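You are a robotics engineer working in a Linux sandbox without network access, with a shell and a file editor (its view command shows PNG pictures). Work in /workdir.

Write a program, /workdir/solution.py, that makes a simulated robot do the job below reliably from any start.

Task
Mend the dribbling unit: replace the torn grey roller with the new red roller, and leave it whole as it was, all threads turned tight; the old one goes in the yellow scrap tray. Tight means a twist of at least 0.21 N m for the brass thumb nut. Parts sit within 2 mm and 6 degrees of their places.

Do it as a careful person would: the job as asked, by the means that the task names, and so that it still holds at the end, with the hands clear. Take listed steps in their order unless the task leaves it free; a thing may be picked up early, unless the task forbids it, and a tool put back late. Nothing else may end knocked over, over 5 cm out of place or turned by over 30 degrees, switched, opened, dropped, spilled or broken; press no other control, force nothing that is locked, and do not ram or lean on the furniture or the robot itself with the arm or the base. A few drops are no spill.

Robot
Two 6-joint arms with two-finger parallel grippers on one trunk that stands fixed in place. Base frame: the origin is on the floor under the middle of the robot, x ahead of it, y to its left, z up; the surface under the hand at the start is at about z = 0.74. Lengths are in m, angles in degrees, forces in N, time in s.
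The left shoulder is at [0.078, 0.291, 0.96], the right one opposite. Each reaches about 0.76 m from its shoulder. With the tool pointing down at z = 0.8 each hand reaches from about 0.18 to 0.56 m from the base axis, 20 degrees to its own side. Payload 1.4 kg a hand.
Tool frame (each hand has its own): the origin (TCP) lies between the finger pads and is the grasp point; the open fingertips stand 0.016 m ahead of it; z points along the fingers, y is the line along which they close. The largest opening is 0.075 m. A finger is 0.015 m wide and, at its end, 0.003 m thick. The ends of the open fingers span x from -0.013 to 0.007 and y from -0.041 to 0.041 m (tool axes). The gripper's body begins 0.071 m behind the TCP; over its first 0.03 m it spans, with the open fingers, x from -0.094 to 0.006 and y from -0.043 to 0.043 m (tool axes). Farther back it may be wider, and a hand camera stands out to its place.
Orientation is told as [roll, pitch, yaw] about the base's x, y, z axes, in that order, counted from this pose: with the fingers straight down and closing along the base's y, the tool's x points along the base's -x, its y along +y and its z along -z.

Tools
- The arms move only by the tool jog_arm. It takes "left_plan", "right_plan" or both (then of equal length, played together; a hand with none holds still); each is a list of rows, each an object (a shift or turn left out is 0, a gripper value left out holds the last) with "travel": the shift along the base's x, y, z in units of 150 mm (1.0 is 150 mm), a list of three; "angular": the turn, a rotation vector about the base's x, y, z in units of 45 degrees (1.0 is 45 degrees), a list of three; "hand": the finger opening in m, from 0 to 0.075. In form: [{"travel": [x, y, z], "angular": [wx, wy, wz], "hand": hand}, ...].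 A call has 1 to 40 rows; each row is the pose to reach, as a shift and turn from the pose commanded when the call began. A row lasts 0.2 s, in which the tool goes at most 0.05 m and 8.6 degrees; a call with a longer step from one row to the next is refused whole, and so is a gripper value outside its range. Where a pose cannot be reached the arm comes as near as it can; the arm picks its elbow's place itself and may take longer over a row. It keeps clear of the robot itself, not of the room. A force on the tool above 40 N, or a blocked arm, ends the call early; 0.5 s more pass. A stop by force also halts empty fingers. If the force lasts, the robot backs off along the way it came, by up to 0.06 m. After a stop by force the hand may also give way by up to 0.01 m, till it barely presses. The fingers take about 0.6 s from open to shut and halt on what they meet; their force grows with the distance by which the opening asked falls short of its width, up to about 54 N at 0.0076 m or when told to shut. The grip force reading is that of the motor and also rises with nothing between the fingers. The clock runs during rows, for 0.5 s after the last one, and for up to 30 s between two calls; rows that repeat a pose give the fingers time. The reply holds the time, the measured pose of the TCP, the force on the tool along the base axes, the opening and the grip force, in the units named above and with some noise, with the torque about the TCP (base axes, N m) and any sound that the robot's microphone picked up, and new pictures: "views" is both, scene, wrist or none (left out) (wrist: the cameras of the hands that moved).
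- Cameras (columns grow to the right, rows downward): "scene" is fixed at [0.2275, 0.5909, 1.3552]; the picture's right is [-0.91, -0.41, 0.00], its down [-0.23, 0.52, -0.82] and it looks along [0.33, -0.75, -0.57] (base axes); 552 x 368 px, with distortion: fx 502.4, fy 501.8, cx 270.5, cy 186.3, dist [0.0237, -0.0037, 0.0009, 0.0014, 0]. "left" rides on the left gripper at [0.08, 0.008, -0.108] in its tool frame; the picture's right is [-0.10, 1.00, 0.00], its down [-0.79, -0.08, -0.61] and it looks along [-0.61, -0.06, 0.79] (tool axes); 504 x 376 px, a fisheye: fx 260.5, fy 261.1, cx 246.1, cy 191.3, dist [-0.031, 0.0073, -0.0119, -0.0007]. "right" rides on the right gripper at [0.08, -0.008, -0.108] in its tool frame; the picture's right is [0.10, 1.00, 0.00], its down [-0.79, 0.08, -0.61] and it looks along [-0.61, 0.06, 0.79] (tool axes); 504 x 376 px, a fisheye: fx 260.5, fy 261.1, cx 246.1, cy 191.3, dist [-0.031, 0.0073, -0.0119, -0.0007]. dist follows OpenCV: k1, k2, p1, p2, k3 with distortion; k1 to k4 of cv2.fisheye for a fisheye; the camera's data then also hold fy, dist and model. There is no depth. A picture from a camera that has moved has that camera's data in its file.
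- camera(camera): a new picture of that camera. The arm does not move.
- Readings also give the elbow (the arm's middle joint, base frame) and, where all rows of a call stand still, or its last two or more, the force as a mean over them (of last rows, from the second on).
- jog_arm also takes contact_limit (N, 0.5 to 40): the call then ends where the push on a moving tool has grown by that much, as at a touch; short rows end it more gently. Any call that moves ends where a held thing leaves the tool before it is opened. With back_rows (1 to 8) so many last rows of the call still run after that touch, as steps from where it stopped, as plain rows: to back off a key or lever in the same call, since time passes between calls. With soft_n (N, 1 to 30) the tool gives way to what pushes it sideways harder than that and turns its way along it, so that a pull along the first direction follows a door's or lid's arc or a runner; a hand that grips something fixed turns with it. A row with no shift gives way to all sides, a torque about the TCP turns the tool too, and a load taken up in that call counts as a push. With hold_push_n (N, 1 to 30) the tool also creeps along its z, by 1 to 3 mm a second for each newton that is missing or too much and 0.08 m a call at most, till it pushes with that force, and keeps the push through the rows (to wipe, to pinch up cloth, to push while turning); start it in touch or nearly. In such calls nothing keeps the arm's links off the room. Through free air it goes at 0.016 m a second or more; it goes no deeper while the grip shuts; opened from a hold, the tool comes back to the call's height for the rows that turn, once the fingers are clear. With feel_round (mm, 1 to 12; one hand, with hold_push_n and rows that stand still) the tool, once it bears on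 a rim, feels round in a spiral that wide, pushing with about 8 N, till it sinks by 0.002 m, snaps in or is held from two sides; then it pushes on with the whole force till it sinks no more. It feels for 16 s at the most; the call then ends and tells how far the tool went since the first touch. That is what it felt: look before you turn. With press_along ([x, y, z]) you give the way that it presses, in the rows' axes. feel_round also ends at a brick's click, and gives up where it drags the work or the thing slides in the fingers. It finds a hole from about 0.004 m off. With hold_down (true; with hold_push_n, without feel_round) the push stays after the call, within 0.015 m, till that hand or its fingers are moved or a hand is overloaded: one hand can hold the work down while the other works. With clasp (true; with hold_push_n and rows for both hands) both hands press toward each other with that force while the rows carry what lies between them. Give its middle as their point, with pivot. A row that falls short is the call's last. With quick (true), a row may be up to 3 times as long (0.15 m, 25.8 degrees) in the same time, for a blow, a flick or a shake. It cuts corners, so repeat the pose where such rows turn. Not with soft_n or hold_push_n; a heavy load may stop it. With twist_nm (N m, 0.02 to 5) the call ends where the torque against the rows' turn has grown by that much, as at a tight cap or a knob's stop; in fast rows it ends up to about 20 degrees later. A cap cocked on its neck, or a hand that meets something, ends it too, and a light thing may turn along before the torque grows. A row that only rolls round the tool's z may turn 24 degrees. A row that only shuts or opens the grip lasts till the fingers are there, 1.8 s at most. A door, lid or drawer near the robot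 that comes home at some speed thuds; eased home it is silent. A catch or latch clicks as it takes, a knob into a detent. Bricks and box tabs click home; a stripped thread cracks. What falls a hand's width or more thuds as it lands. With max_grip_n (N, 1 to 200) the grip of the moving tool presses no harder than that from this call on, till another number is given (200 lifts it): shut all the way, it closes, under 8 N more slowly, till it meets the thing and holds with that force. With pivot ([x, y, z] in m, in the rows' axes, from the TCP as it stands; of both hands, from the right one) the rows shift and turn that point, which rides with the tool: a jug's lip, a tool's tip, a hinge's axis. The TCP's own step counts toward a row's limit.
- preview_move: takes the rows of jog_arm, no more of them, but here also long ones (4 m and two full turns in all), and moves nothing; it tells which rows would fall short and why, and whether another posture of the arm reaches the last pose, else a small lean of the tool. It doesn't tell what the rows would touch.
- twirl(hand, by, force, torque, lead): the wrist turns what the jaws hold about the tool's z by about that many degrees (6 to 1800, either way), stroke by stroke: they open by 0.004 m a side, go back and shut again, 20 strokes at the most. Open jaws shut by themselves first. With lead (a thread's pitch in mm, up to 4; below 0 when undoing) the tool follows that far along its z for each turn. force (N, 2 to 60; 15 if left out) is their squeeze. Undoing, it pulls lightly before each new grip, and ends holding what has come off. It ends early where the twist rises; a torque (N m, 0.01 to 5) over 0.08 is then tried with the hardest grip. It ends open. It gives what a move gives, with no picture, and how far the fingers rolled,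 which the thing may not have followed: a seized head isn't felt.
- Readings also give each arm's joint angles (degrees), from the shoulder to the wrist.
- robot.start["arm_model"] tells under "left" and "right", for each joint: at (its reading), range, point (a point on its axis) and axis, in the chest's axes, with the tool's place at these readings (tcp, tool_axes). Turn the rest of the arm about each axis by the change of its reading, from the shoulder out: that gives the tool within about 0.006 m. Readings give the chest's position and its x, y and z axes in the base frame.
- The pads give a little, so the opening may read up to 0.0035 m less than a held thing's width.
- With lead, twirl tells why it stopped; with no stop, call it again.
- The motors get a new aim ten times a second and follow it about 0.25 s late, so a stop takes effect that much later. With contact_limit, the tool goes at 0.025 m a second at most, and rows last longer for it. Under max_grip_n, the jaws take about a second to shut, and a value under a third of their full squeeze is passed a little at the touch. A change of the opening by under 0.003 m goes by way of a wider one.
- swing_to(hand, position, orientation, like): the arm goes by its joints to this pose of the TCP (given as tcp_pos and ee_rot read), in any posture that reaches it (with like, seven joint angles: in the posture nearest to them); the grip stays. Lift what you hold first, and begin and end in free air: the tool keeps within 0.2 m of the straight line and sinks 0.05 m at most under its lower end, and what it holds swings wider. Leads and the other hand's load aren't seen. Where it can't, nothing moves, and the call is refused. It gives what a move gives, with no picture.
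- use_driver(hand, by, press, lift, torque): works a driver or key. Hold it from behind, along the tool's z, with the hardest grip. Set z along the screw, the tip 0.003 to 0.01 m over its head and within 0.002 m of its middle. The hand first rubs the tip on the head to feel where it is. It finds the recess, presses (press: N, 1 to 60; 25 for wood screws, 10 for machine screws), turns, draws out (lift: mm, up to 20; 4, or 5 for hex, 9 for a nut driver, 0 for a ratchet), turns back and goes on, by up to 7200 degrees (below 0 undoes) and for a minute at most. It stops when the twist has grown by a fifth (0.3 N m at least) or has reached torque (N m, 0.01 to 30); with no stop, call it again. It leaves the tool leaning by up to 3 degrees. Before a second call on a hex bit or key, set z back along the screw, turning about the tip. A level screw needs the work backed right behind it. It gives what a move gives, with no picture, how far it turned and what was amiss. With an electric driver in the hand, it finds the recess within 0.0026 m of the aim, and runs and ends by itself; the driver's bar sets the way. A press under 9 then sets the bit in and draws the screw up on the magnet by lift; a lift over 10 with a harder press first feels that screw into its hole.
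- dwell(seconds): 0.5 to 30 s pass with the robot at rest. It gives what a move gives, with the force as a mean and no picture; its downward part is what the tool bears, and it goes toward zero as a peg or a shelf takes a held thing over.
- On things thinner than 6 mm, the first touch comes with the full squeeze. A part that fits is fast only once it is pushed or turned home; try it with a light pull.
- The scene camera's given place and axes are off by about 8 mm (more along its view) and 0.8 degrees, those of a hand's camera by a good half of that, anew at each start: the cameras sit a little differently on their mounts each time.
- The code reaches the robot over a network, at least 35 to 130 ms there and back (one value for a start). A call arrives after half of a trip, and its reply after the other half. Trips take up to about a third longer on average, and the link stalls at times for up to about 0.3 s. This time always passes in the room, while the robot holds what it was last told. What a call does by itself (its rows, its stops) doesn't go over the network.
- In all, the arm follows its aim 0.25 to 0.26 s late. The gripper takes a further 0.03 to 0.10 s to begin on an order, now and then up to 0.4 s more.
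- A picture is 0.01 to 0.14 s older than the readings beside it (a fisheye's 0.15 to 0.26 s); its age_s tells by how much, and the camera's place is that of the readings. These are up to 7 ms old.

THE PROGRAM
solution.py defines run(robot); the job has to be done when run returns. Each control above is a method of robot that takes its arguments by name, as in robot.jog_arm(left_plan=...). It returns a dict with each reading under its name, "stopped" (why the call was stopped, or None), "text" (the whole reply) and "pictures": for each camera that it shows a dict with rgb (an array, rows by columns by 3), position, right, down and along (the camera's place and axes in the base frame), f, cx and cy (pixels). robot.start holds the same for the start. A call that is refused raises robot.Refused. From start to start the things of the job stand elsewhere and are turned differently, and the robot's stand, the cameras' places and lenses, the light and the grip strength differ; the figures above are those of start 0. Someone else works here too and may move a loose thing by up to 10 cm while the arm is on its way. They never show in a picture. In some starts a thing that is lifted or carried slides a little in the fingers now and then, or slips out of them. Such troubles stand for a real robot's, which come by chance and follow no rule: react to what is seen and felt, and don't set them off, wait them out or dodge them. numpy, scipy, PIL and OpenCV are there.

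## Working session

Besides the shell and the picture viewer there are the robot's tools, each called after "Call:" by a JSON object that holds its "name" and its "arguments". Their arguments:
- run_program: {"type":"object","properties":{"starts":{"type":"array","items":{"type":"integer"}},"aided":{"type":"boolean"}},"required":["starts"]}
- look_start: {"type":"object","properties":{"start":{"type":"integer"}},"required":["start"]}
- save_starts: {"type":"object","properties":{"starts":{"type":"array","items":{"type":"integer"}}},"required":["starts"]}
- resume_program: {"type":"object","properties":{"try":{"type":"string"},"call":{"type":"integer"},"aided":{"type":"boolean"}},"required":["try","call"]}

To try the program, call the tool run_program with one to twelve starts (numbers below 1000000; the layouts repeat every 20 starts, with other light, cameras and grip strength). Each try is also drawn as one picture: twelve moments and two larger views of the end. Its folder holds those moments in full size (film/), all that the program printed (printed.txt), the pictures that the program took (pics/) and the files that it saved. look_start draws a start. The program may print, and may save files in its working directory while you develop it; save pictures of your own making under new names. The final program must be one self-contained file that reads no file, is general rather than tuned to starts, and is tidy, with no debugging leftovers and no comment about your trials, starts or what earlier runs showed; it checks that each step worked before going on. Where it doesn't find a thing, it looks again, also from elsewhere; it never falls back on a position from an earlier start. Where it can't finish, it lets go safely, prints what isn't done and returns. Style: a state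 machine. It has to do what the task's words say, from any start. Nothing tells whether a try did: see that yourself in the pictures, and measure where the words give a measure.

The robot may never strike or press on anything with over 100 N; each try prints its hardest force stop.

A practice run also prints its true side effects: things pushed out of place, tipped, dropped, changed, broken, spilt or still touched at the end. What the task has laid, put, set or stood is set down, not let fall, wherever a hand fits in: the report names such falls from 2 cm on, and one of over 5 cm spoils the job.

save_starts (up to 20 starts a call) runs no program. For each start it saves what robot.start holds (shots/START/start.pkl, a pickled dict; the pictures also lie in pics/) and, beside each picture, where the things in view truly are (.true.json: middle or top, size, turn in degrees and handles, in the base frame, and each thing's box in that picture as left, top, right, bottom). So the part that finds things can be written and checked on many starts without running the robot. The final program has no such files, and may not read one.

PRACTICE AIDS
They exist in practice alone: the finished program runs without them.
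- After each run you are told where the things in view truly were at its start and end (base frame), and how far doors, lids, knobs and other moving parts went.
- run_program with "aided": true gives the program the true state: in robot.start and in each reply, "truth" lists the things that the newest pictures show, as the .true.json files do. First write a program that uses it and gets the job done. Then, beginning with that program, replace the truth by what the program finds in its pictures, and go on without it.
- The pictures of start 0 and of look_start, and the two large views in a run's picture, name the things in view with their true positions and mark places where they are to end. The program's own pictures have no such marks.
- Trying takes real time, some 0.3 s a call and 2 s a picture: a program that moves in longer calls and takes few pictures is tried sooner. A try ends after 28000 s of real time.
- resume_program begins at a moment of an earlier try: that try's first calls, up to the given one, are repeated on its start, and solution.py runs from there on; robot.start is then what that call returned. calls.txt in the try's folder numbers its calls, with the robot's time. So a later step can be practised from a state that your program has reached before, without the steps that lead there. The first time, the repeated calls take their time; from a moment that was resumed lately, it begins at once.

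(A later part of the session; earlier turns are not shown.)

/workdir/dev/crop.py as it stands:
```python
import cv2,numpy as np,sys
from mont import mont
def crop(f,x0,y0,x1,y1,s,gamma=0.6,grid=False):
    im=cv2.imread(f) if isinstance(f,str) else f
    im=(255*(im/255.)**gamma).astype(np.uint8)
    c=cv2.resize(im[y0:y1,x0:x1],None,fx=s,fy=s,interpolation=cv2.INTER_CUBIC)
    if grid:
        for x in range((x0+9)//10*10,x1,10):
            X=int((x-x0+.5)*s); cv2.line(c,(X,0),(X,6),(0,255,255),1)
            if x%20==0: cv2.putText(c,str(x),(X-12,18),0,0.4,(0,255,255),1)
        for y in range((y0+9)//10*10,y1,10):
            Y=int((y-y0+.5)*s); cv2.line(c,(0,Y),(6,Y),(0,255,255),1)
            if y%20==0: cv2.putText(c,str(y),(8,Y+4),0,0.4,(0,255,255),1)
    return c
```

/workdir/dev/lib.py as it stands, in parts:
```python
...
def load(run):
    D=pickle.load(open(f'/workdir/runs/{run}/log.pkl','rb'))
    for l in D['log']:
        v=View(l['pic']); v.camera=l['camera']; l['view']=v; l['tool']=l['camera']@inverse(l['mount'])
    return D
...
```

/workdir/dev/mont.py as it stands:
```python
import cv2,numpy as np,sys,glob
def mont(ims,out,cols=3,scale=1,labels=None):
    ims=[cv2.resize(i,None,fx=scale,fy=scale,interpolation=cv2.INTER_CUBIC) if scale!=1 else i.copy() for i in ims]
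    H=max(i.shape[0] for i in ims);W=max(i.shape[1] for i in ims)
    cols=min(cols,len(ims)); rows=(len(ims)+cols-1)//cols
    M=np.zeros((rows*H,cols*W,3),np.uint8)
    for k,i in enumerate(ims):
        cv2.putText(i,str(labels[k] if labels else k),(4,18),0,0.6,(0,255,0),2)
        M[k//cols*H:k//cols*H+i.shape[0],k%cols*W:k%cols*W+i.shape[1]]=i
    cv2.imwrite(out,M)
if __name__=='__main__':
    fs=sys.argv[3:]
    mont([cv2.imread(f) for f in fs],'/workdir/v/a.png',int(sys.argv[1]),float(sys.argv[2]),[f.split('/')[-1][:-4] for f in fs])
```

Call:
{"name": "run_program", "arguments": {"starts": [10,11,12,13,14,15,16,17,18,19], "aided": true}}

```text
start 10: the program ran to its end; ended at 44 s after 36 calls; force stops 0; side effects: none; picture: runs/021_start10/film.png
truly, at the start (base frame, m): new red roller middle [0.42, 0.132, 0.753], turned 94.0 degrees; blue clamp bridge middle [0.491, -0.05, 0.797], turned -90.0 degrees; brass thumb nut middle [0.507, 0.002, 0.803], turned -90.0 degrees; brass thumb nut middle [0.507, -0.102, 0.803], turned -90.0 degrees; torn grey roller middle [0.476, -0.05, 0.778], turned -90.0 degrees; yellow scrap tray top [0.5, -0.31, 0.744], turned -90.0 degrees; yellow scrap tray middle [0.5, -0.31, 0.757], turned -90.0 degrees; orange ball middle [0.49, 0.3, 0.765], turned -90.0 degrees; sponge middle [0.24, 0.17, 0.756]; leaflet middle [0.708, -0.08, 0.873], turned -91.0 degrees
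truly, at the end (base frame, m): new red roller middle [0.42, 0.132, 0.753], turned 94.0 degrees; blue clamp bridge middle [0.491, -0.05, 0.797], turned -90.0 degrees; brass thumb nut middle [0.507, 0.002, 0.803], turned -90.0 degrees; brass thumb nut middle [0.507, -0.102, 0.803], turned -90.0 degrees; torn grey roller middle [0.476, -0.05, 0.778], turned -90.0 degrees; yellow scrap tray top [0.5, -0.31, 0.744], turned -90.0 degrees; sponge middle [0.24, 0.17, 0.756]; orange ball middle [0.49, 0.3, 0.765], turned -90.0 degrees; yellow scrap tray middle [0.5, -0.31, 0.757], turned -90.0 degrees
True [ 74.01   8.10 -104.36]
True [ 84.48  -7.72 -109.48]
17.518230881693867
39.43301110042801
32.23383216462412
14.594073267937732
17.534593300537544
39.4504845275624
32.25644629466666
14.61478453880808

start 11: the program ran to its end; ended at 43 s after 36 calls; force stops 0; side effects: none; picture: runs/021_start11/film.png
truly, at the start (base frame, m): new red roller middle [0.585, 0.136, 0.753], turned -86.0 degrees; blue clamp bridge middle [0.491, 0.1, 0.797], turned -90.0 degrees; brass thumb nut middle [0.507, 0.152, 0.803], turned -90.0 degrees; brass thumb nut middle [0.507, 0.048, 0.803], turned -90.0 degrees; torn grey roller middle [0.476, 0.1, 0.778], turned -90.0 degrees; yellow scrap tray top [0.5, -0.16, 0.744], turned -90.0 degrees; sponge middle [0.24, 0.32, 0.756]; yellow scrap tray middle [0.5, -0.16, 0.757], turned -90.0 degrees; orange ball middle [0.49, 0.45, 0.765], turned -90.0 degrees
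truly, at the end (base frame, m): new red roller middle [0.585, 0.136, 0.753], turned -86.0 degrees; blue clamp bridge middle [0.491, 0.1, 0.797], turned -90.0 degrees; brass thumb nut middle [0.507, 0.152, 0.803], turned -90.0 degrees; brass thumb nut middle [0.507, 0.048, 0.803], turned -90.0 degrees; torn grey roller middle [0.476, 0.1, 0.778], turned -90.0 degrees; yellow scrap tray top [0.5, -0.16, 0.744], turned -90.0 degrees; sponge middle [0.24, 0.32, 0.756]; orange ball middle [0.49, 0.45, 0.765], turned -90.0 degrees; yellow scrap tray middle [0.5, -0.16, 0.757], turned -90.0 degrees
True [ 81.51  11.62 -109.51]
True [ 86.49  -1.67 -111.00]
17.518259112280084
39.42632210696253
32.24133000046139
14.60743240825963
17.512168033811705
39.42577702362362
32.232731836361864
14.591403282515348

start 12: the program ran to its end; ended at 44 s after 36 calls; force stops 0; side effects: none; picture: runs/021_start12/film.png
truly, at the start (base frame, m): new red roller middle [0.385, 0.119, 0.753], turned -59.0 degrees; blue clamp bridge middle [0.491, 0.15, 0.797], turned -90.0 degrees; brass thumb nut middle [0.507, 0.202, 0.803], turned -90.0 degrees; brass thumb nut middle [0.507, 0.098, 0.803], turned -90.0 degrees; torn grey roller middle [0.476, 0.15, 0.778], turned -90.0 degrees; yellow scrap tray top [0.5, -0.11, 0.744], turned -90.0 degrees; sponge middle [0.24, 0.37, 0.756]; yellow scrap tray middle [0.5, -0.11, 0.757], turned -90.0 degrees; orange ball middle [0.49, 0.5, 0.765], turned -90.0 degrees
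truly, at the end (base frame, m): new red roller middle [0.385, 0.119, 0.753], turned -59.0 degrees; blue clamp bridge middle [0.491, 0.15, 0.797], turned -90.0 degrees; brass thumb nut middle [0.507, 0.202, 0.803], turned -90.0 degrees; brass thumb nut middle [0.507, 0.098, 0.803], turned -90.0 degrees; torn grey roller middle [0.476, 0.15, 0.778], turned -90.0 degrees; yellow scrap tray top [0.5, -0.11, 0.744], turned -90.0 degrees; sponge middle [0.24, 0.37, 0.756]; orange ball middle [0.49, 0.5, 0.765], turned -90.0 degrees; yellow scrap tray middle [0.5, -0.11, 0.757], turned -90.0 degrees
True [ 83.88   8.85 -100.63]
True [ 74.08  -6.93 -104.81]
17.536178290112773
39.437736143771055
32.23561207203216
14.605814797374086
17.53905606509945
39.44447112031551
32.26326563838678
14.631640329808345

start 13: the program ran to its end; ended at 44 s after 36 calls; force stops 0; side effects: none; picture: runs/021_start13/film.png
truly, at the start (base frame, m): new red roller middle [0.584, 0.13, 0.753], turned -82.0 degrees; blue clamp bridge middle [0.491, 0.05, 0.797], turned -90.0 degrees; brass thumb nut middle [0.507, 0.102, 0.803], turned -90.0 degrees; brass thumb nut middle [0.507, -0.002, 0.803], turned -90.0 degrees; torn grey roller middle [0.476, 0.05, 0.778], turned -90.0 degrees; yellow scrap tray top [0.5, -0.21, 0.744], turned -90.0 degrees; sponge middle [0.24, 0.27, 0.756]; yellow scrap tray middle [0.5, -0.21, 0.757], turned -90.0 degrees; orange ball middle [0.49, 0.4, 0.765], turned -90.0 degrees
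truly, at the end (base frame, m): new red roller middle [0.584, 0.13, 0.753], turned -82.0 degrees; blue clamp bridge middle [0.491, 0.05, 0.797], turned -90.0 degrees; brass thumb nut middle [0.507, 0.102, 0.803], turned -90.0 degrees; brass thumb nut middle [0.507, -0.002, 0.803], turned -90.0 degrees; torn grey roller middle [0.476, 0.05, 0.778], turned -90.0 degrees; yellow scrap tray top [0.5, -0.21, 0.744], turned -90.0 degrees; sponge middle [0.24, 0.27, 0.756]; orange ball middle [0.49, 0.4, 0.765], turned -90.0 degrees; yellow scrap tray middle [0.5, -0.21, 0.757], turned -90.0 degrees
True [ 86.38  11.03 -114.91]
True [ 79.63  -9.67 -105.41]
17.5148387124306
39.420364798218394
32.234147473325976
14.600005382397862
17.51287937891489
39.418405470298836
32.22771397392205
14.595207786984886

start 14: the program ran to its end; ended at 45 s after 36 calls; force stops 0; side effects: none; picture: runs/021_start14/film.png
truly, at the start (base frame, m): new red roller middle [0.566, 0.228, 0.753], turned -132.0 degrees; blue clamp bridge middle [0.491, 0.05, 0.797], turned -90.0 degrees; brass thumb nut middle [0.507, 0.102, 0.803], turned -90.0 degrees; brass thumb nut middle [0.507, -0.002, 0.803], turned -90.0 degrees; torn grey roller middle [0.476, 0.05, 0.778], turned -90.0 degrees; yellow scrap tray top [0.5, -0.21, 0.744], turned -90.0 degrees; sponge middle [0.24, 0.27, 0.756]; yellow scrap tray middle [0.5, -0.21, 0.757], turned -90.0 degrees; orange ball middle [0.49, 0.4, 0.765], turned -90.0 degrees
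truly, at the end (base frame, m): new red roller middle [0.566, 0.228, 0.753], turned -132.0 degrees; blue clamp bridge middle [0.491, 0.05, 0.797], turned -90.0 degrees; brass thumb nut middle [0.507, 0.102, 0.803], turned -90.0 degrees; brass thumb nut middle [0.507, -0.002, 0.803], turned -90.0 degrees; torn grey roller middle [0.476, 0.05, 0.778], turned -90.0 degrees; yellow scrap tray top [0.5, -0.21, 0.744], turned -90.0 degrees; sponge middle [0.24, 0.27, 0.756]; orange ball middle [0.49, 0.4, 0.765], turned -90.0 degrees; yellow scrap tray middle [0.5, -0.21, 0.757], turned -90.0 degrees
True [ 76.71   4.60 -103.52]
True [ 83.97  -4.96 -108.46]
17.470900150161256
39.38252613715156
32.18543868573931
14.547454831994946
17.473212068448994
39.38732454569156
32.18661067452092
14.546512061247787

start 15: the program ran to its end; ended at 44 s after 36 calls; force stops 0; side effects: none; picture: runs/021_start15/film.png
truly, at the start (base frame, m): new red roller middle [0.59, 0.359, 0.753], turned -167.0 degrees; blue clamp bridge middle [0.491, 0.15, 0.797], turned -90.0 degrees; brass thumb nut middle [0.507, 0.202, 0.803], turned -90.0 degrees; brass thumb nut middle [0.507, 0.098, 0.803], turned -90.0 degrees; torn grey roller middle [0.476, 0.15, 0.778], turned -90.0 degrees; yellow scrap tray top [0.5, -0.11, 0.744], turned -90.0 degrees; sponge middle [0.24, 0.37, 0.756]; yellow scrap tray middle [0.5, -0.11, 0.757], turned -90.0 degrees; orange ball middle [0.49, 0.5, 0.765], turned -90.0 degrees
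truly, at the end (base frame, m): new red roller middle [0.59, 0.359, 0.753], turned -167.0 degrees; blue clamp bridge middle [0.491, 0.15, 0.797], turned -90.0 degrees; brass thumb nut middle [0.507, 0.202, 0.803], turned -90.0 degrees; brass thumb nut middle [0.507, 0.098, 0.803], turned -90.0 degrees; torn grey roller middle [0.476, 0.15, 0.778], turned -90.0 degrees; yellow scrap tray top [0.5, -0.11, 0.744], turned -90.0 degrees; sponge middle [0.24, 0.37, 0.756]; orange ball middle [0.49, 0.5, 0.765], turned -90.0 degrees; yellow scrap tray middle [0.5, -0.11, 0.757], turned -90.0 degrees
True [ 75.57   2.59 -106.60]
True [ 82.42  -4.42 -117.51]
17.526237148819803
39.430660674124084
32.24800476424826
14.612157851459882
17.528878617475502
39.43611248421451
32.24469491334852
14.611405340798651

start 16: the program ran to its end; ended at 43 s after 36 calls; force stops 0; side effects: none; picture: runs/021_start16/film.png
truly, at the start (base frame, m): new red roller middle [0.365, 0.205, 0.753], turned -29.0 degrees; blue clamp bridge middle [0.491, 0.05, 0.797], turned -90.0 degrees; brass thumb nut middle [0.507, 0.102, 0.803], turned -90.0 degrees; brass thumb nut middle [0.507, -0.002, 0.803], turned -90.0 degrees; torn grey roller middle [0.476, 0.05, 0.778], turned -90.0 degrees; yellow scrap tray top [0.5, -0.21, 0.744], turned -90.0 degrees; sponge middle [0.24, 0.27, 0.756]; yellow scrap tray middle [0.5, -0.21, 0.757], turned -90.0 degrees; orange ball middle [0.49, 0.4, 0.765], turned -90.0 degrees
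truly, at the end (base frame, m): new red roller middle [0.365, 0.205, 0.753], turned -29.0 degrees; blue clamp bridge middle [0.491, 0.05, 0.797], turned -90.0 degrees; brass thumb nut middle [0.507, 0.102, 0.803], turned -90.0 degrees; brass thumb nut middle [0.507, -0.002, 0.803], turned -90.0 degrees; torn grey roller middle [0.476, 0.05, 0.778], turned -90.0 degrees; yellow scrap tray top [0.5, -0.21, 0.744], turned -90.0 degrees; sponge middle [0.24, 0.27, 0.756]; orange ball middle [0.49, 0.4, 0.765], turned -90.0 degrees; yellow scrap tray middle [0.5, -0.21, 0.757], turned -90.0 degrees
True [ 81.21   9.46 -105.91]
True [ 75.32  -3.55 -97.75]
17.558348495175874
39.47330807413167
32.29251404772432
14.650118563109675
17.543511684991028
39.44985792645575
32.262301033895554
14.625867422208964

start 17: the program ran to its end; ended at 43 s after 36 calls; force stops 0; side effects: none; picture: runs/021_start17/film.png
truly, at the start (base frame, m): new red roller middle [0.383, -0.001, 0.753], turned -99.0 degrees; blue clamp bridge middle [0.491, -0.05, 0.797], turned -90.0 degrees; brass thumb nut middle [0.507, 0.002, 0.803], turned -90.0 degrees; brass thumb nut middle [0.507, -0.102, 0.803], turned -90.0 degrees; torn grey roller middle [0.476, -0.05, 0.778], turned -90.0 degrees; yellow scrap tray top [0.5, -0.31, 0.744], turned -90.0 degrees; orange ball middle [0.49, 0.3, 0.765], turned -90.0 degrees; sponge middle [0.24, 0.17, 0.756]; yellow scrap tray middle [0.5, -0.31, 0.757], turned -90.0 degrees
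truly, at the end (base frame, m): new red roller middle [0.383, -0.001, 0.753], turned -99.0 degrees; blue clamp bridge middle [0.491, -0.05, 0.797], turned -90.0 degrees; brass thumb nut middle [0.507, 0.002, 0.803], turned -90.0 degrees; brass thumb nut middle [0.507, -0.102, 0.803], turned -90.0 degrees; torn grey roller middle [0.476, -0.05, 0.778], turned -90.0 degrees; yellow scrap tray top [0.5, -0.31, 0.744], turned -90.0 degrees; sponge middle [0.24, 0.17, 0.756]; orange ball middle [0.49, 0.3, 0.765], turned -90.0 degrees; yellow scrap tray middle [0.5, -0.31, 0.757], turned -90.0 degrees
True [ 79.79   4.65 -107.24]
True [ 81.89  -6.09 -108.20]
17.522674729246972
39.43036305467348
32.259661820573314
14.624926151966527
17.524293013363895
39.43299039884747
32.24023281645496
14.603797056835491

start 18: the program ran to its end; ended at 45 s after 36 calls; force stops 0; side effects: none; picture: runs/021_start18/film.png
truly, at the start (base frame, m): new red roller middle [0.606, 0.107, 0.753], turned -78.0 degrees; blue clamp bridge middle [0.491, 0.05, 0.797], turned -90.0 degrees; brass thumb nut middle [0.507, 0.102, 0.803], turned -90.0 degrees; brass thumb nut middle [0.507, -0.002, 0.803], turned -90.0 degrees; torn grey roller middle [0.476, 0.05, 0.778], turned -90.0 degrees; yellow scrap tray top [0.5, -0.21, 0.744], turned -90.0 degrees; sponge middle [0.24, 0.27, 0.756]; yellow scrap tray middle [0.5, -0.21, 0.757], turned -90.0 degrees; orange ball middle [0.49, 0.4, 0.765], turned -90.0 degrees
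truly, at the end (base frame, m): new red roller middle [0.606, 0.107, 0.753], turned -78.0 degrees; blue clamp bridge middle [0.491, 0.05, 0.797], turned -90.0 degrees; brass thumb nut middle [0.507, 0.102, 0.803], turned -90.0 degrees; brass thumb nut middle [0.507, -0.002, 0.803], turned -90.0 degrees; torn grey roller middle [0.476, 0.05, 0.778], turned -90.0 degrees; yellow scrap tray top [0.5, -0.21, 0.744], turned -90.0 degrees; sponge middle [0.24, 0.27, 0.756]; orange ball middle [0.49, 0.4, 0.765], turned -90.0 degrees; yellow scrap tray middle [0.5, -0.21, 0.757], turned -90.0 degrees
True [ 78.44   8.55 -114.42]
True [ 83.69  -7.63 -105.06]
17.516872651270695
39.42436971689006
32.23253404311183
14.596054961467065
17.52362464281661
39.42510146686378
32.247004172692655
14.614728748511535

start 19: the program ran to its end; ended at 44 s after 36 calls; force stops 0; side effects: none; picture: runs/021_start19/film.png
truly, at the start (base frame, m): new red roller middle [0.519, 0.303, 0.756], turned -154.0 degrees; blue clamp bridge middle [0.491, 0.1, 0.797], turned -90.0 degrees; brass thumb nut middle [0.507, 0.152, 0.803], turned -90.0 degrees; brass thumb nut middle [0.507, 0.048, 0.803], turned -90.0 degrees; torn grey roller middle [0.476, 0.1, 0.778], turned -90.0 degrees; yellow scrap tray top [0.5, -0.16, 0.744], turned -90.0 degrees; sponge middle [0.24, 0.32, 0.756]; yellow scrap tray middle [0.5, -0.16, 0.757], turned -90.0 degrees; orange ball middle [0.49, 0.45, 0.765], turned -90.0 degrees; leaflet middle [0.72, 0.197, 0.873], turned -89.0 degrees
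truly, at the end (base frame, m): new red roller middle [0.519, 0.303, 0.756], turned -154.0 degrees; blue clamp bridge middle [0.491, 0.1, 0.797], turned -90.0 degrees; brass thumb nut middle [0.507, 0.152, 0.803], turned -90.0 degrees; brass thumb nut middle [0.507, 0.048, 0.803], turned -90.0 degrees; torn grey roller middle [0.476, 0.1, 0.778], turned -90.0 degrees; sponge middle [0.24, 0.32, 0.756]; orange ball middle [0.49, 0.45, 0.765], turned -90.0 degrees; yellow scrap tray middle [0.5, -0.16, 0.757], turned -90.0 degrees
True [ 76.97   9.66 -110.19]
True [ 79.17  -8.01 -107.64]
17.54957621627855
39.456966723061086
32.27828785142206
14.640929169477804
17.536391374905666
39.43706980245206
32.2628881395887
14.632177298646006
```

```bash
cd /workdir/dev && ls ../runs/020_start0 ../runs/020_start0/pics && python3 mont.py 4 0.9 $(ls ../runs/020_start0/pics/*.png | tail -10)
```

```text
../runs/020_start0:
calls.txt
film
film.png
log.pkl
pics
printed.txt
solution.py

../runs/020_start0/pics:
000_left.json
000_left.png
000_right.json
000_right.png
000_scene.json
000_scene.png
004_left.json
004_left.png
011_right.json
011_right.png
016_left.json
016_left.png
019_left.json
019_left.png
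023_left.json
023_left.png
026_left.json
026_left.png
031_right.json
031_right.png
035_right.json
035_right.png
038_right.json
038_right.png
042_right.json
042_right.png
```

View /workdir/v/a.png

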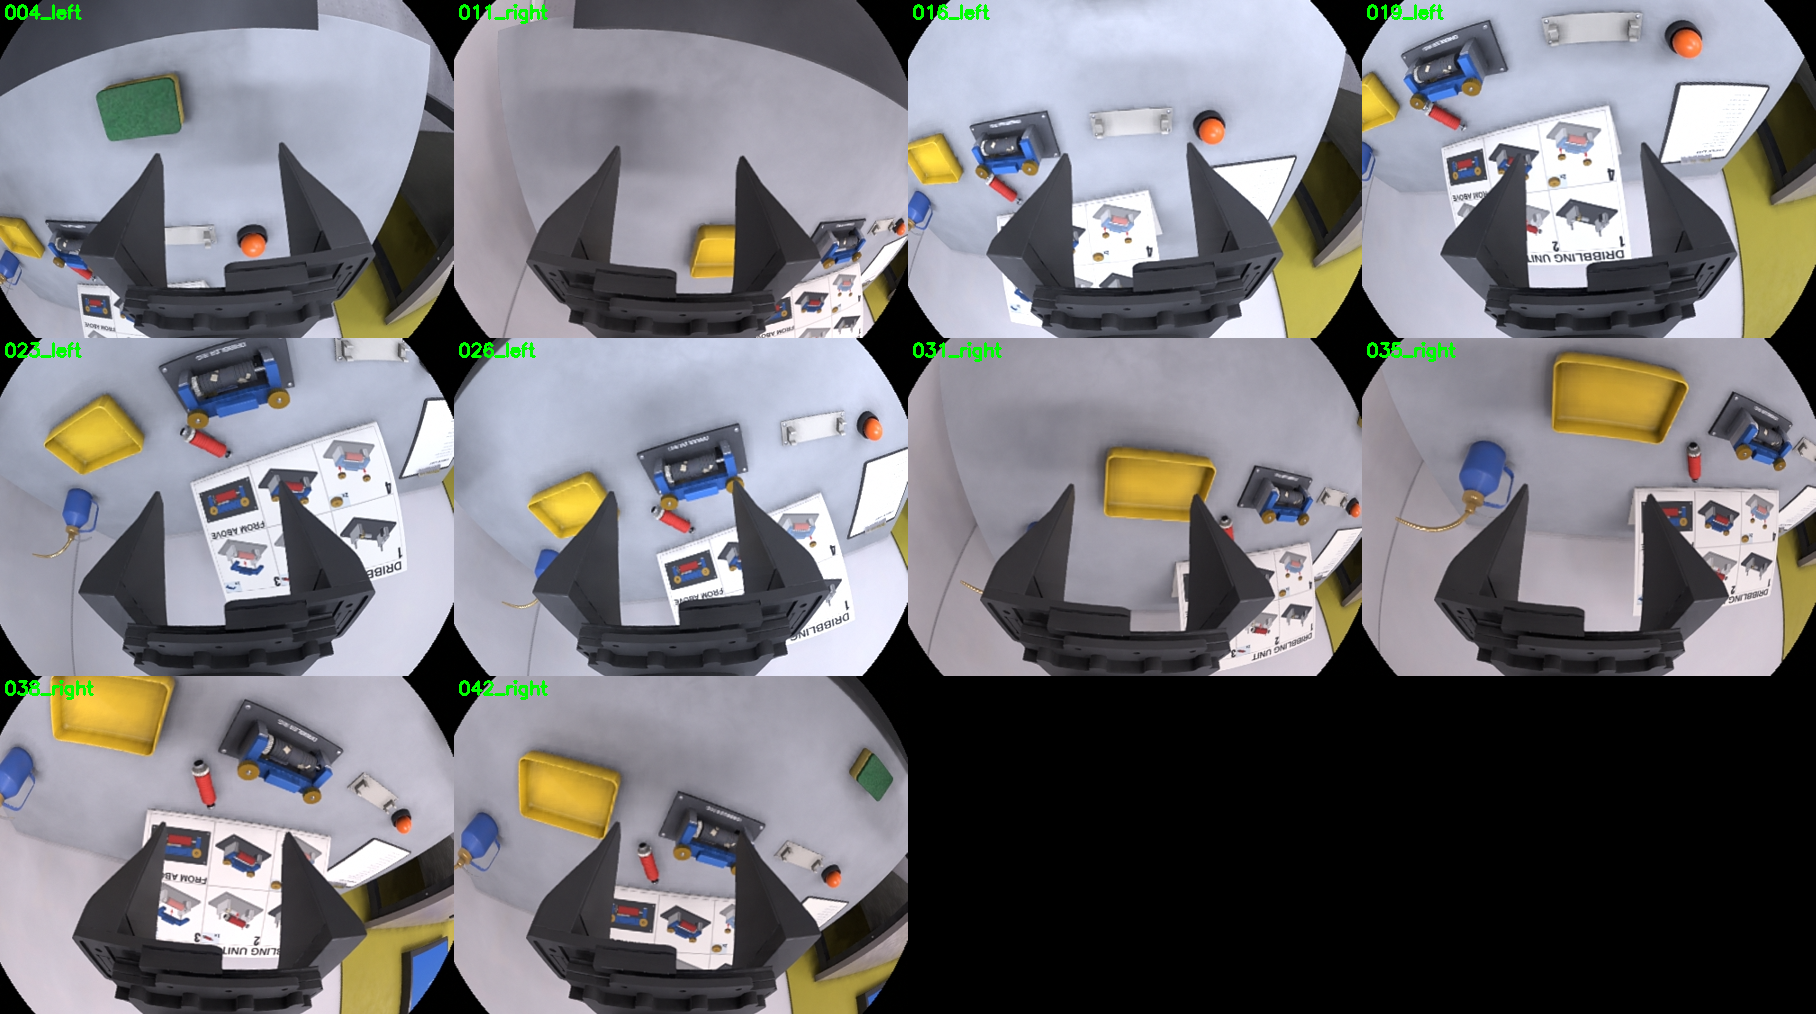

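```bash
cd /workdir/dev && python3 - <<'E'
import cv2,glob
from mont import mont
ims=[cv2.imread(glob.glob(f'/workdir/runs/02[01]_start{s}/pics/000_scene.png')[0]) for s in range(20)]
mont(ims,'/workdir/v/a.png',5,0.7)
E
```

```text
(no output)
```

View /workdir/v/a.png

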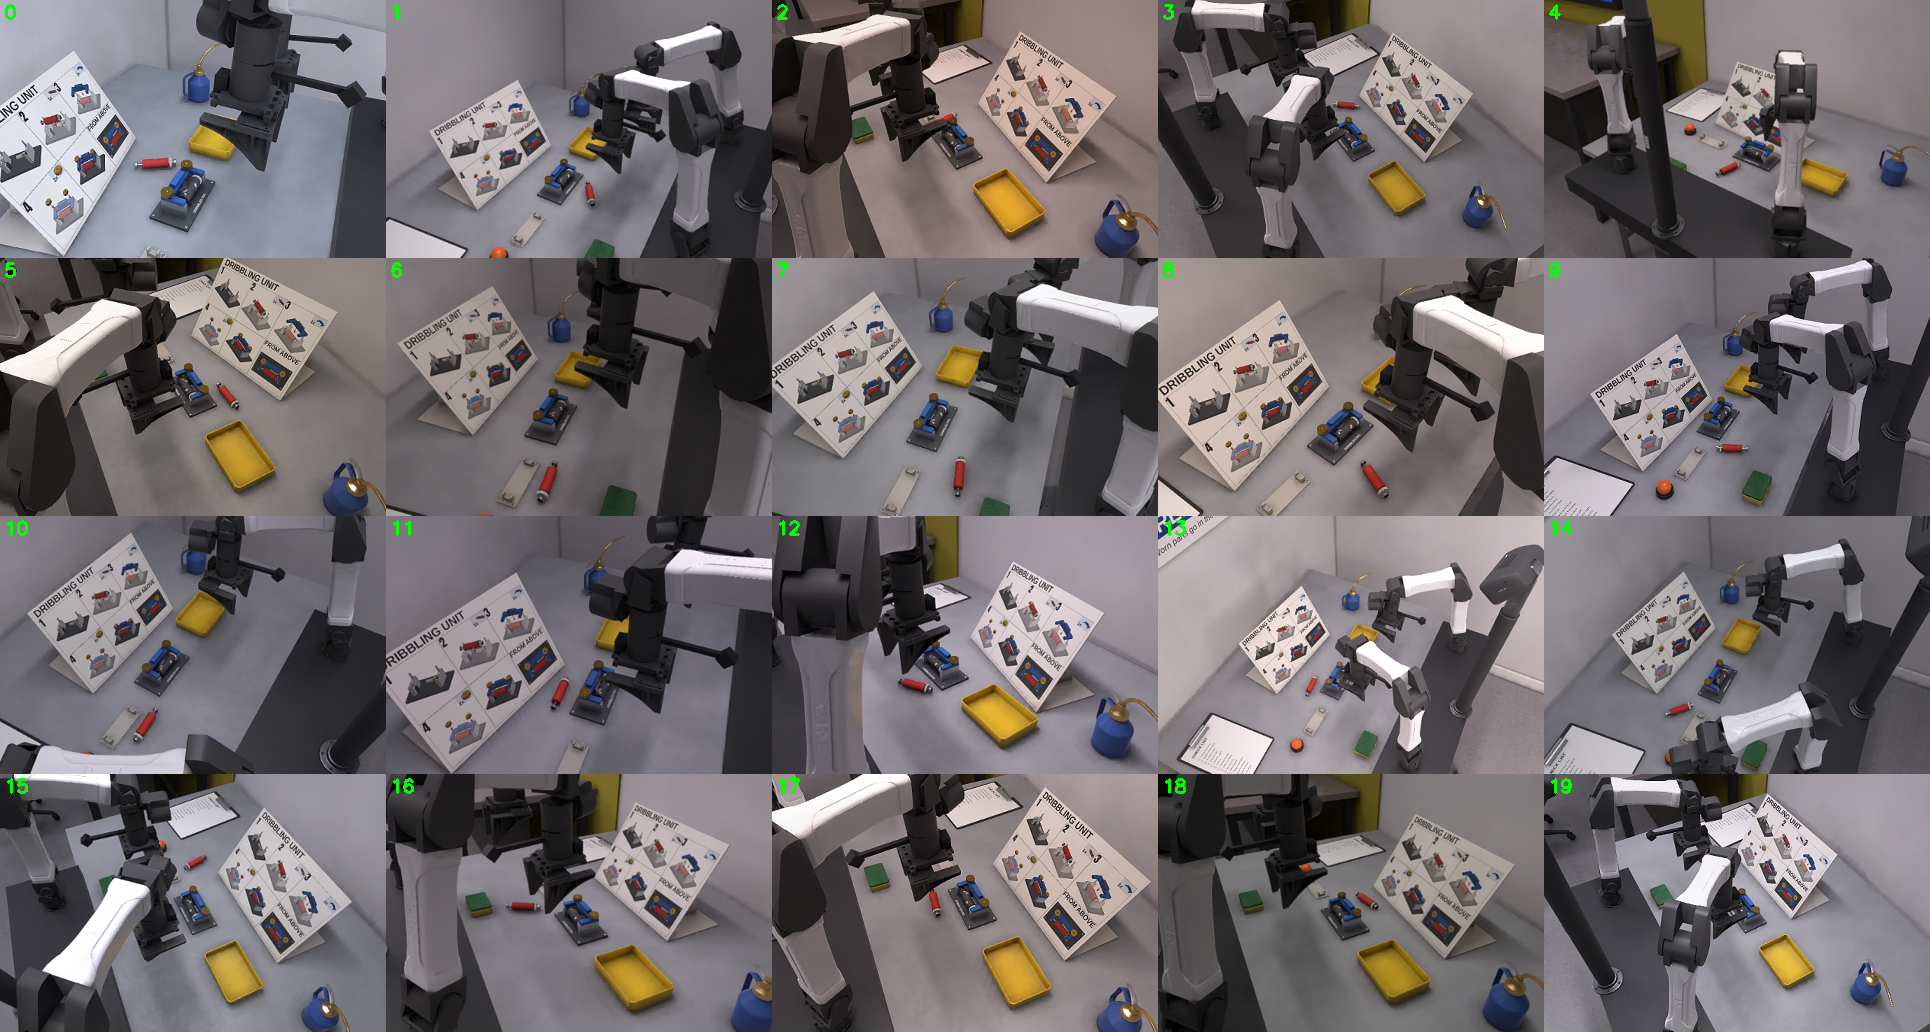

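```bash
cd /workdir && cat dev/t2.py; echo ------; cat dev/p16.py; echo -----; cat dev/p15.py; echo ----; grep -n "def locate" -A22 src_old1/e_arm.py
```

```text
def tp(h,name): return [(np.array(t['centre'])*1000,t['yaw'],t['tilt']) for t in truth(h.reply,name)]
def see(h,shape,T,B,others=(),reach=(24,12,6,3,3),tag=''):
    v=h.look(tag); f=Fit(v,[(shape,T)],h.own()+list(others),B,T[:3,3],reach); print('see',tag,'%.2f'%f.match,fmt(f.amounts@B)); return f.motion@T
def pick(h,shape,T,grasp,wide,shut):
    h.move(shifted(T@grasp,Z*0.1),opening=wide); h.move(shifted(T@grasp,Z*0.04))
    T=see(h,shape,T,freedom((6,6,1.5),(0,0,4)),tag='hover')
    h.move(shifted(T@grasp,Z*0.018)); T=see(h,shape,T,freedom((2,2,1),(0,0,2)),tag='low',reach=(10,5,3,3))
    h.move(T@grasp,step=0.006); st(h,'at'); h.grip(shut); st(h,'gripped')
    rel=inverse(h.pose)@T
    h.move(shifted(T@grasp,Z*0.03),step=0.01)
    T2=see(h,shape,h.pose@rel,freedom((1.5,1.5,1.5),(1,3,1),h.pose),tag='held',reach=(10,5,3,3))
    rel=inverse(h.pose)@T2
    h.move(shifted(T@grasp,Z*0.1))
    return rel
def hover(h,shape,rel,seat,scene,heights):
    c=np.zeros(6)
    for z in heights:
        g=shifted(seat,Z*z*MM)@inverse(rel); h.move(nudged(g,c),step=0.006); v=h.look('over'); f=h.locate(v,scene,[(shape,h.pose@rel)]); print('locate %.2f'%f.match,fmt(f.amounts@freedom([5]*3,[2]*3)),fmt(h.offset))
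        T=h.pose@rel; B=freedom((.7,.7,.7),(.5,1,.5),h.pose); f=Fit(v,[(shape,T)],h.own()+scene,B,T[:3,3],(6,3,3)); print('in hand %.2f'%f.match,fmt(f.amounts@B)); rel=inverse(h.pose)@f.motion@T
        c=difference(h.goal,h.pose); print('  z',z,'part off',fmt(difference(h.pose@rel,seat)),'lag',fmt(c))
    return rel,c
def press(h,rows=5,**o):
    r=h.robot.jog_arm(**{h.name+'_plan':[{"travel":[0,0,0]}]*rows},**o); before=h.read; h.note(r); print(o,'\n   ',[l for l in r['text'].split('\n') if not l.startswith(('left_','right_','chest'))]); print('    moved',fmt(difference(h.read,before)),'read-aim',fmt(difference(h.read,h.aim)),h.force,h.torque)
def find_aim(h):
    """estimate the hidden commanded pose after a press from a free-air move"""
    r=h.robot.jog_arm(**{h.name+'_plan':[{"travel":[0,0,k*0.005/0.15]} for k in (1,2,3,4,4,4)]}); before=h.read; h.note(r); print('    after 20 up',fmt(difference(h.read,before)),'read-aim',fmt(difference(h.read,shifted(h.aim,Z*0.02))))
def resync(h):
    q=h.linkage.solve(h.read,h.angles); r=h.robot.swing_to(hand=h.name,position=h.reply[h.name+'_tcp_pos'],orientation=h.reply[h.name+'_ee_rot'],like=h.reply[h.name+'_joint angles']); h.aim=h.read; h.target=q; h.lead=np.zeros(6); h.note(r); print('    resync',fmt(difference(h.read,h.aim)),r['stopped'])
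------
def near(h,c): return min(truth(h.reply,'brass thumb nut'),key=lambda t:norm(np.array(t['centre'])-c))
def extra(h): return [l for l in h.reply['text'].split('\n') if not l.startswith(('left_','right_','chest','clock','left joints'))]
def run(robot):
  robot,H,E=restore(robot,'nearly54')
  try:
    U=E['U']; h=H['left']; h.note(robot.start); seat=U@NUT_SEATS[1]; total=E['total']
    c=seat[:3,3]+Z*0.0097; lean=30; y0,y1=-75,35; last=near(h,c)['yaw']; print(near(h,c))
    def rep(tag):
        nonlocal last,total
        T=near(h,c); step=-wrap(T['yaw']-last); total+=step; last=T['yaw']
        print(tag,'yaw %.1f goal %.1f nut %.0f'%(yaw_of(h.pose),yaw_of(h.goal),total),T['centre'][2],'lag',fmt(difference(h.pose,h.goal)),'F',h.force,'T',h.torque,'o %.1f'%(h.opening*1e3),h.squeeze,extra(h))
    for k in range(4):
        h.grip(0.018); rep('grip')
        h.play(arc(h,c,y1,y0,lean,1.0),twist_nm=0.2); rep('turn')
        if h.reply['stopped']: break
        h.play([h.target]+arc(h,c,y0,y1,lean,1.0),[0.0375])
    y=yaw_of(h.pose)
    h.grip(0.0375); rep('open'); h.play(arc(h,c,y,y1,lean,1.0),[0.0375]); rep('back'); h.grip(0.018); rep('grip')
    for k in range(36):
        h.play(arc(h,c,y1-2*k,y1-2*k-2,lean,1.0)+[h.joints(held(c,y1-2*k-2,lean),h.target)]*2); rep('step')
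        if h.reply['stopped']: break
  finally:
    save(robot)
-----
def near(h,c): return min(truth(h.reply,'brass thumb nut'),key=lambda t:norm(np.array(t['centre'])-c))
def extra(h): return [l for l in h.reply['text'].split('\n') if not l.startswith(('left_','right_','chest','clock','left joints'))]
def run(robot):
  robot,H,E=restore(robot,'nutover54')
  try:
    U=E['U']; rel=E['rel']; h=H['left']; h.note(robot.start); seat=U@NUT_SEATS[1]; S=[(RIG,U),(BRIDGE,U@BRIDGE_SEAT)]
    print([(t['name'],t['centre'],t['yaw'],t['tilt']) for t in robot.start['truth'] if 'tilt' in t])
    press(h,8,hold_push_n=3,press_along=[0,0,-1]); print(tp(h,'brass thumb nut'),fmt(difference(h.pose@rel,seat)))
    if (h.pose@rel)[2,3]-seat[2,3]>0.011:
        press(h,5,hold_push_n=3,press_along=[0,0,-1],feel_round=3); print(tp(h,'brass thumb nut'),fmt(difference(h.pose@rel,seat)))
    resync(h); h.grip(0.0375); st(h,'opened'); print(tp(h,'brass thumb nut'))
    c=seat[:3,3]+Z*0.0155; lean=30; y0,y1=-75,35
    h.move(held(c+Z*0.02,0,lean),step=0.006); h.move(held(c+Z*0.02,y1,lean)); f=h.locate(h.look(),S+[(NUT,shifted(seat,Z*0.006))]); print(f.match,fmt(h.offset))
    h.move(held(c,y1,lean),step=0.006); st(h,'down')
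    total=0; last=near(h,c)['yaw']
    for k in range(30):
        slow=total>5.3*360
        h.grip(0.018)
        if slow: break
        h.play(arc(h,c,y1,y0,lean,1.0),twist_nm=0.2); st(h,'turn%d'%k); T=near(h,c)
        step=-wrap(T['yaw']-last); total+=step; last=T['yaw']; print('     ',T['centre'],T['tilt'],'turns %.2f'%(total/360),step)
        if h.reply['stopped']: break
        c[2]=seat[2,3]+0.0155-min(total/360,6)*MM
        h.play([h.target]+arc(h,c,y0,y1,lean,1.0),[0.0375]); st(h,'back'); T=near(h,c)
        step=-wrap(T['yaw']-last); total+=step; last=T['yaw']
        if step: print('      moved back',step)
    ckpt(robot,'nearly54',H,U=U,total=total)
  finally:
    save(robot)
----
194:    def locate(self, view, scene, others=(), shift=5, degrees=2, reaches=(20, 10, 5, 3, 3)):
195-        tool = self.pose
196-        fit = Fit(view, scene, self.own() + list(others), freedom([shift] * 3, [degrees] * 3), tool[:3, 3], reaches)
197-        if fit.match > 0.4:
198-            view.camera = inverse(fit.motion) @ view.camera
199-            self.sightings = [(frame, error) for frame, error in self.sightings
200-                              if norm(difference(self.read, frame) * [1, 1, 1, 0.1, 0.1, 0.1]) > 0.025]
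201-            self.sightings.append((self.read, difference(inverse(fit.motion) @ tool, self.read)))
202-        return fit
```

```bash
cd /workdir && cat dev/p13.py | head -120; echo; echo ------; cat dev/p14.py | head -80
```

```text
def raw(h,q,rows=1):
    aim=h.linkage.forward(q)[0]; tw=difference(aim,h.aim)
    r=h.robot.jog_arm(left_plan=[{"travel":(tw[:3]/ROW_SHIFT).tolist(),"angular":(tw[3:]/ROW_TURN).tolist()}]*rows); h.aim=aim; h.note(r)
def run(robot):
  robot,H,E=restore(robot,'bare54')
  out=[]
  try:
    U=E['U']; h=H['left']; h.note(robot.start); S=[(RIG,U)]
    h.move(shifted(h.goal,Z*0.05)); h.move(held(apply(U,vec(17,52,90)),0,30))
    q0=h.target.copy()
    seq=[0,-1.2]+list(np.arange(-1.1,1.21,0.1))+list(np.arange(1.1,-1.21,-0.1))+[0,-1.2,0,0,0,1.2,0,0,0,-3,0,0,3,0,0]
    for k,a in enumerate(seq):
        raw(h,q0+np.radians(a)*np.array([0.5,1,-1,1,1,1])*[1,.7,.7,1,1,1])
        q=h.linkage.solve(h.read,q0); rec=dict(a=a,q=q-q0,read=h.read,F=h.force,T=h.torque,angles=h.angles-q0)
        if k%4==1 or k>48:
            v=h.look(); f=h.locate(v,S); rec['err']=h.sightings[-1][1]; rec['q2']=h.linkage.solve(h.read,q0)-q0
        print('%.1f'%a,np.degrees(rec['q']),h.force,h.torque,fmt(rec['err']) if 'err' in rec else '',np.degrees(rec['q2']-rec['q']) if 'err' in rec else '')
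        out.append(rec)
  finally:
    save(robot); pickle.dump(out,open('sysid.pkl','wb'))

------
def run(robot):
  robot,H,E=restore(robot,'bare54')
  try:
    U=E['U']; h=H['left']; h.note(robot.start)
    h.move(shifted(h.goal,Z*0.05))
    S=[(RIG,U)]
    T=upright([0.404,0.235,0.753],16)
    rel=pick(h,NEW_ROLLER,T,held(vec(0,12,0),-90,25,vec(0,0,11)),0.045,0.018)
    seat=U@ROLLER_SEAT; h.move(shifted(seat,Z*0.075)@inverse(rel))
    rel,c=hover(h,NEW_ROLLER,rel,seat,S,(45,30,20)); print(tp(h,'new red roller'))
    press(h,15,hold_push_n=4,press_along=[0,0,-1]); print(tp(h,'new red roller'),fmt(difference(h.pose@rel,seat))); h.look('roller seated')
    r=robot.jog_arm(left_plan=[{"hand":0.034}]); h.note(r); print(tp(h,'new red roller')); find_aim(h); resync(h)
    h.move(shifted(h.goal,Z*0.02),step=0.01); h.look('roller left'); print(tp(h,'new red roller')); h.move(shifted(h.goal,Z*0.04))
    S.append((NEW_ROLLER,seat))
    rel=pick(h,BRIDGE,pose([0.409,-0.017,0.74]),held(vec(0,0,18.5),0,30),0.07,0.04)
    seat=U@BRIDGE_SEAT; h.move(shifted(seat,Z*0.06)@inverse(rel))
    rel,c=hover(h,BRIDGE,rel,seat,S,(45,36,29)); print(tp(h,'blue clamp bridge'))
    ckpt(robot,'bridgeover54',H,U=U,rel=rel)
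    press(h,15,hold_push_n=6,press_along=[0,0,-1],feel_round=4); print(tp(h,'blue clamp bridge'),fmt(difference(h.pose@rel,seat))); h.look('bridge seated')
    if (h.pose@rel)[2,3]-seat[2,3]>0.01: return
    r=robot.jog_arm(left_plan=[{"hand":0.062}]); h.note(r); print(tp(h,'blue clamp bridge')); find_aim(h); resync(h)
    h.move(shifted(h.goal,Z*0.02),step=0.01); h.look('bridge left'); print(tp(h,'blue clamp bridge')); h.move(shifted(h.goal,Z*0.03))
    S.append((BRIDGE,seat))
    ckpt(robot,'bridged54',H,U=U)
    rel=pick(h,NUT,pose([0.429,0.14,0.74]),held(vec(0,0,9.5),0,30),0.045,0.018)
    seat=U@NUT_SEATS[1]; h.move(shifted(seat,Z*0.06)@inverse(rel))
    rel,c=hover(h,NUT,rel,seat,S,(35,26,19)); print(tp(h,'brass thumb nut'))
    ckpt(robot,'nutover54',H,U=U,rel=rel)
    press(h,15,hold_push_n=6,press_along=[0,0,-1],feel_round=4); print(tp(h,'brass thumb nut'),fmt(difference(h.pose@rel,seat))); h.look('nut seated')
  finally:
    save(robot)
```

```bash
cd /workdir/dev && python3 - <<'E'
from lib import *
import glob
D=load('020_start0'); L=D['log']
print(len(L)); 
ims=[]
from crop import crop
v=L[7]['view']; 
t=[t for t in L[7]['truth'] if 'tray' in t['name']]; print(t)
ims.append(crop(L[7]['pic']['rgb'][:,:,::-1],190,0,400,130,4,1.0))
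ims.append(crop(L[9]['pic']['rgb'][:,:,::-1],50,70,260,200,4,1.0))
ims.append(crop(L[6]['pic']['rgb'][:,:,::-1],190,100,400,230,4,1.0))
ims.append(crop(L[8]['pic']['rgb'][:,:,::-1],190,20,400,150,4,1.0))
mont(ims,'/workdir/v/a.png',2)
E
```

```text
10
[{'name': 'yellow scrap tray', 'top': [0.5, -0.21, 0.744], 'size': [0.16, 0.11], 'yaw': -90.0}, {'name': 'yellow scrap tray', 'centre': [0.5, -0.21, 0.757], 'size': [0.17, 0.12, 0.035], 'yaw': -90.0, 'tilt': 0, 'foot_top_z': [0.74, 0.775]}]
```

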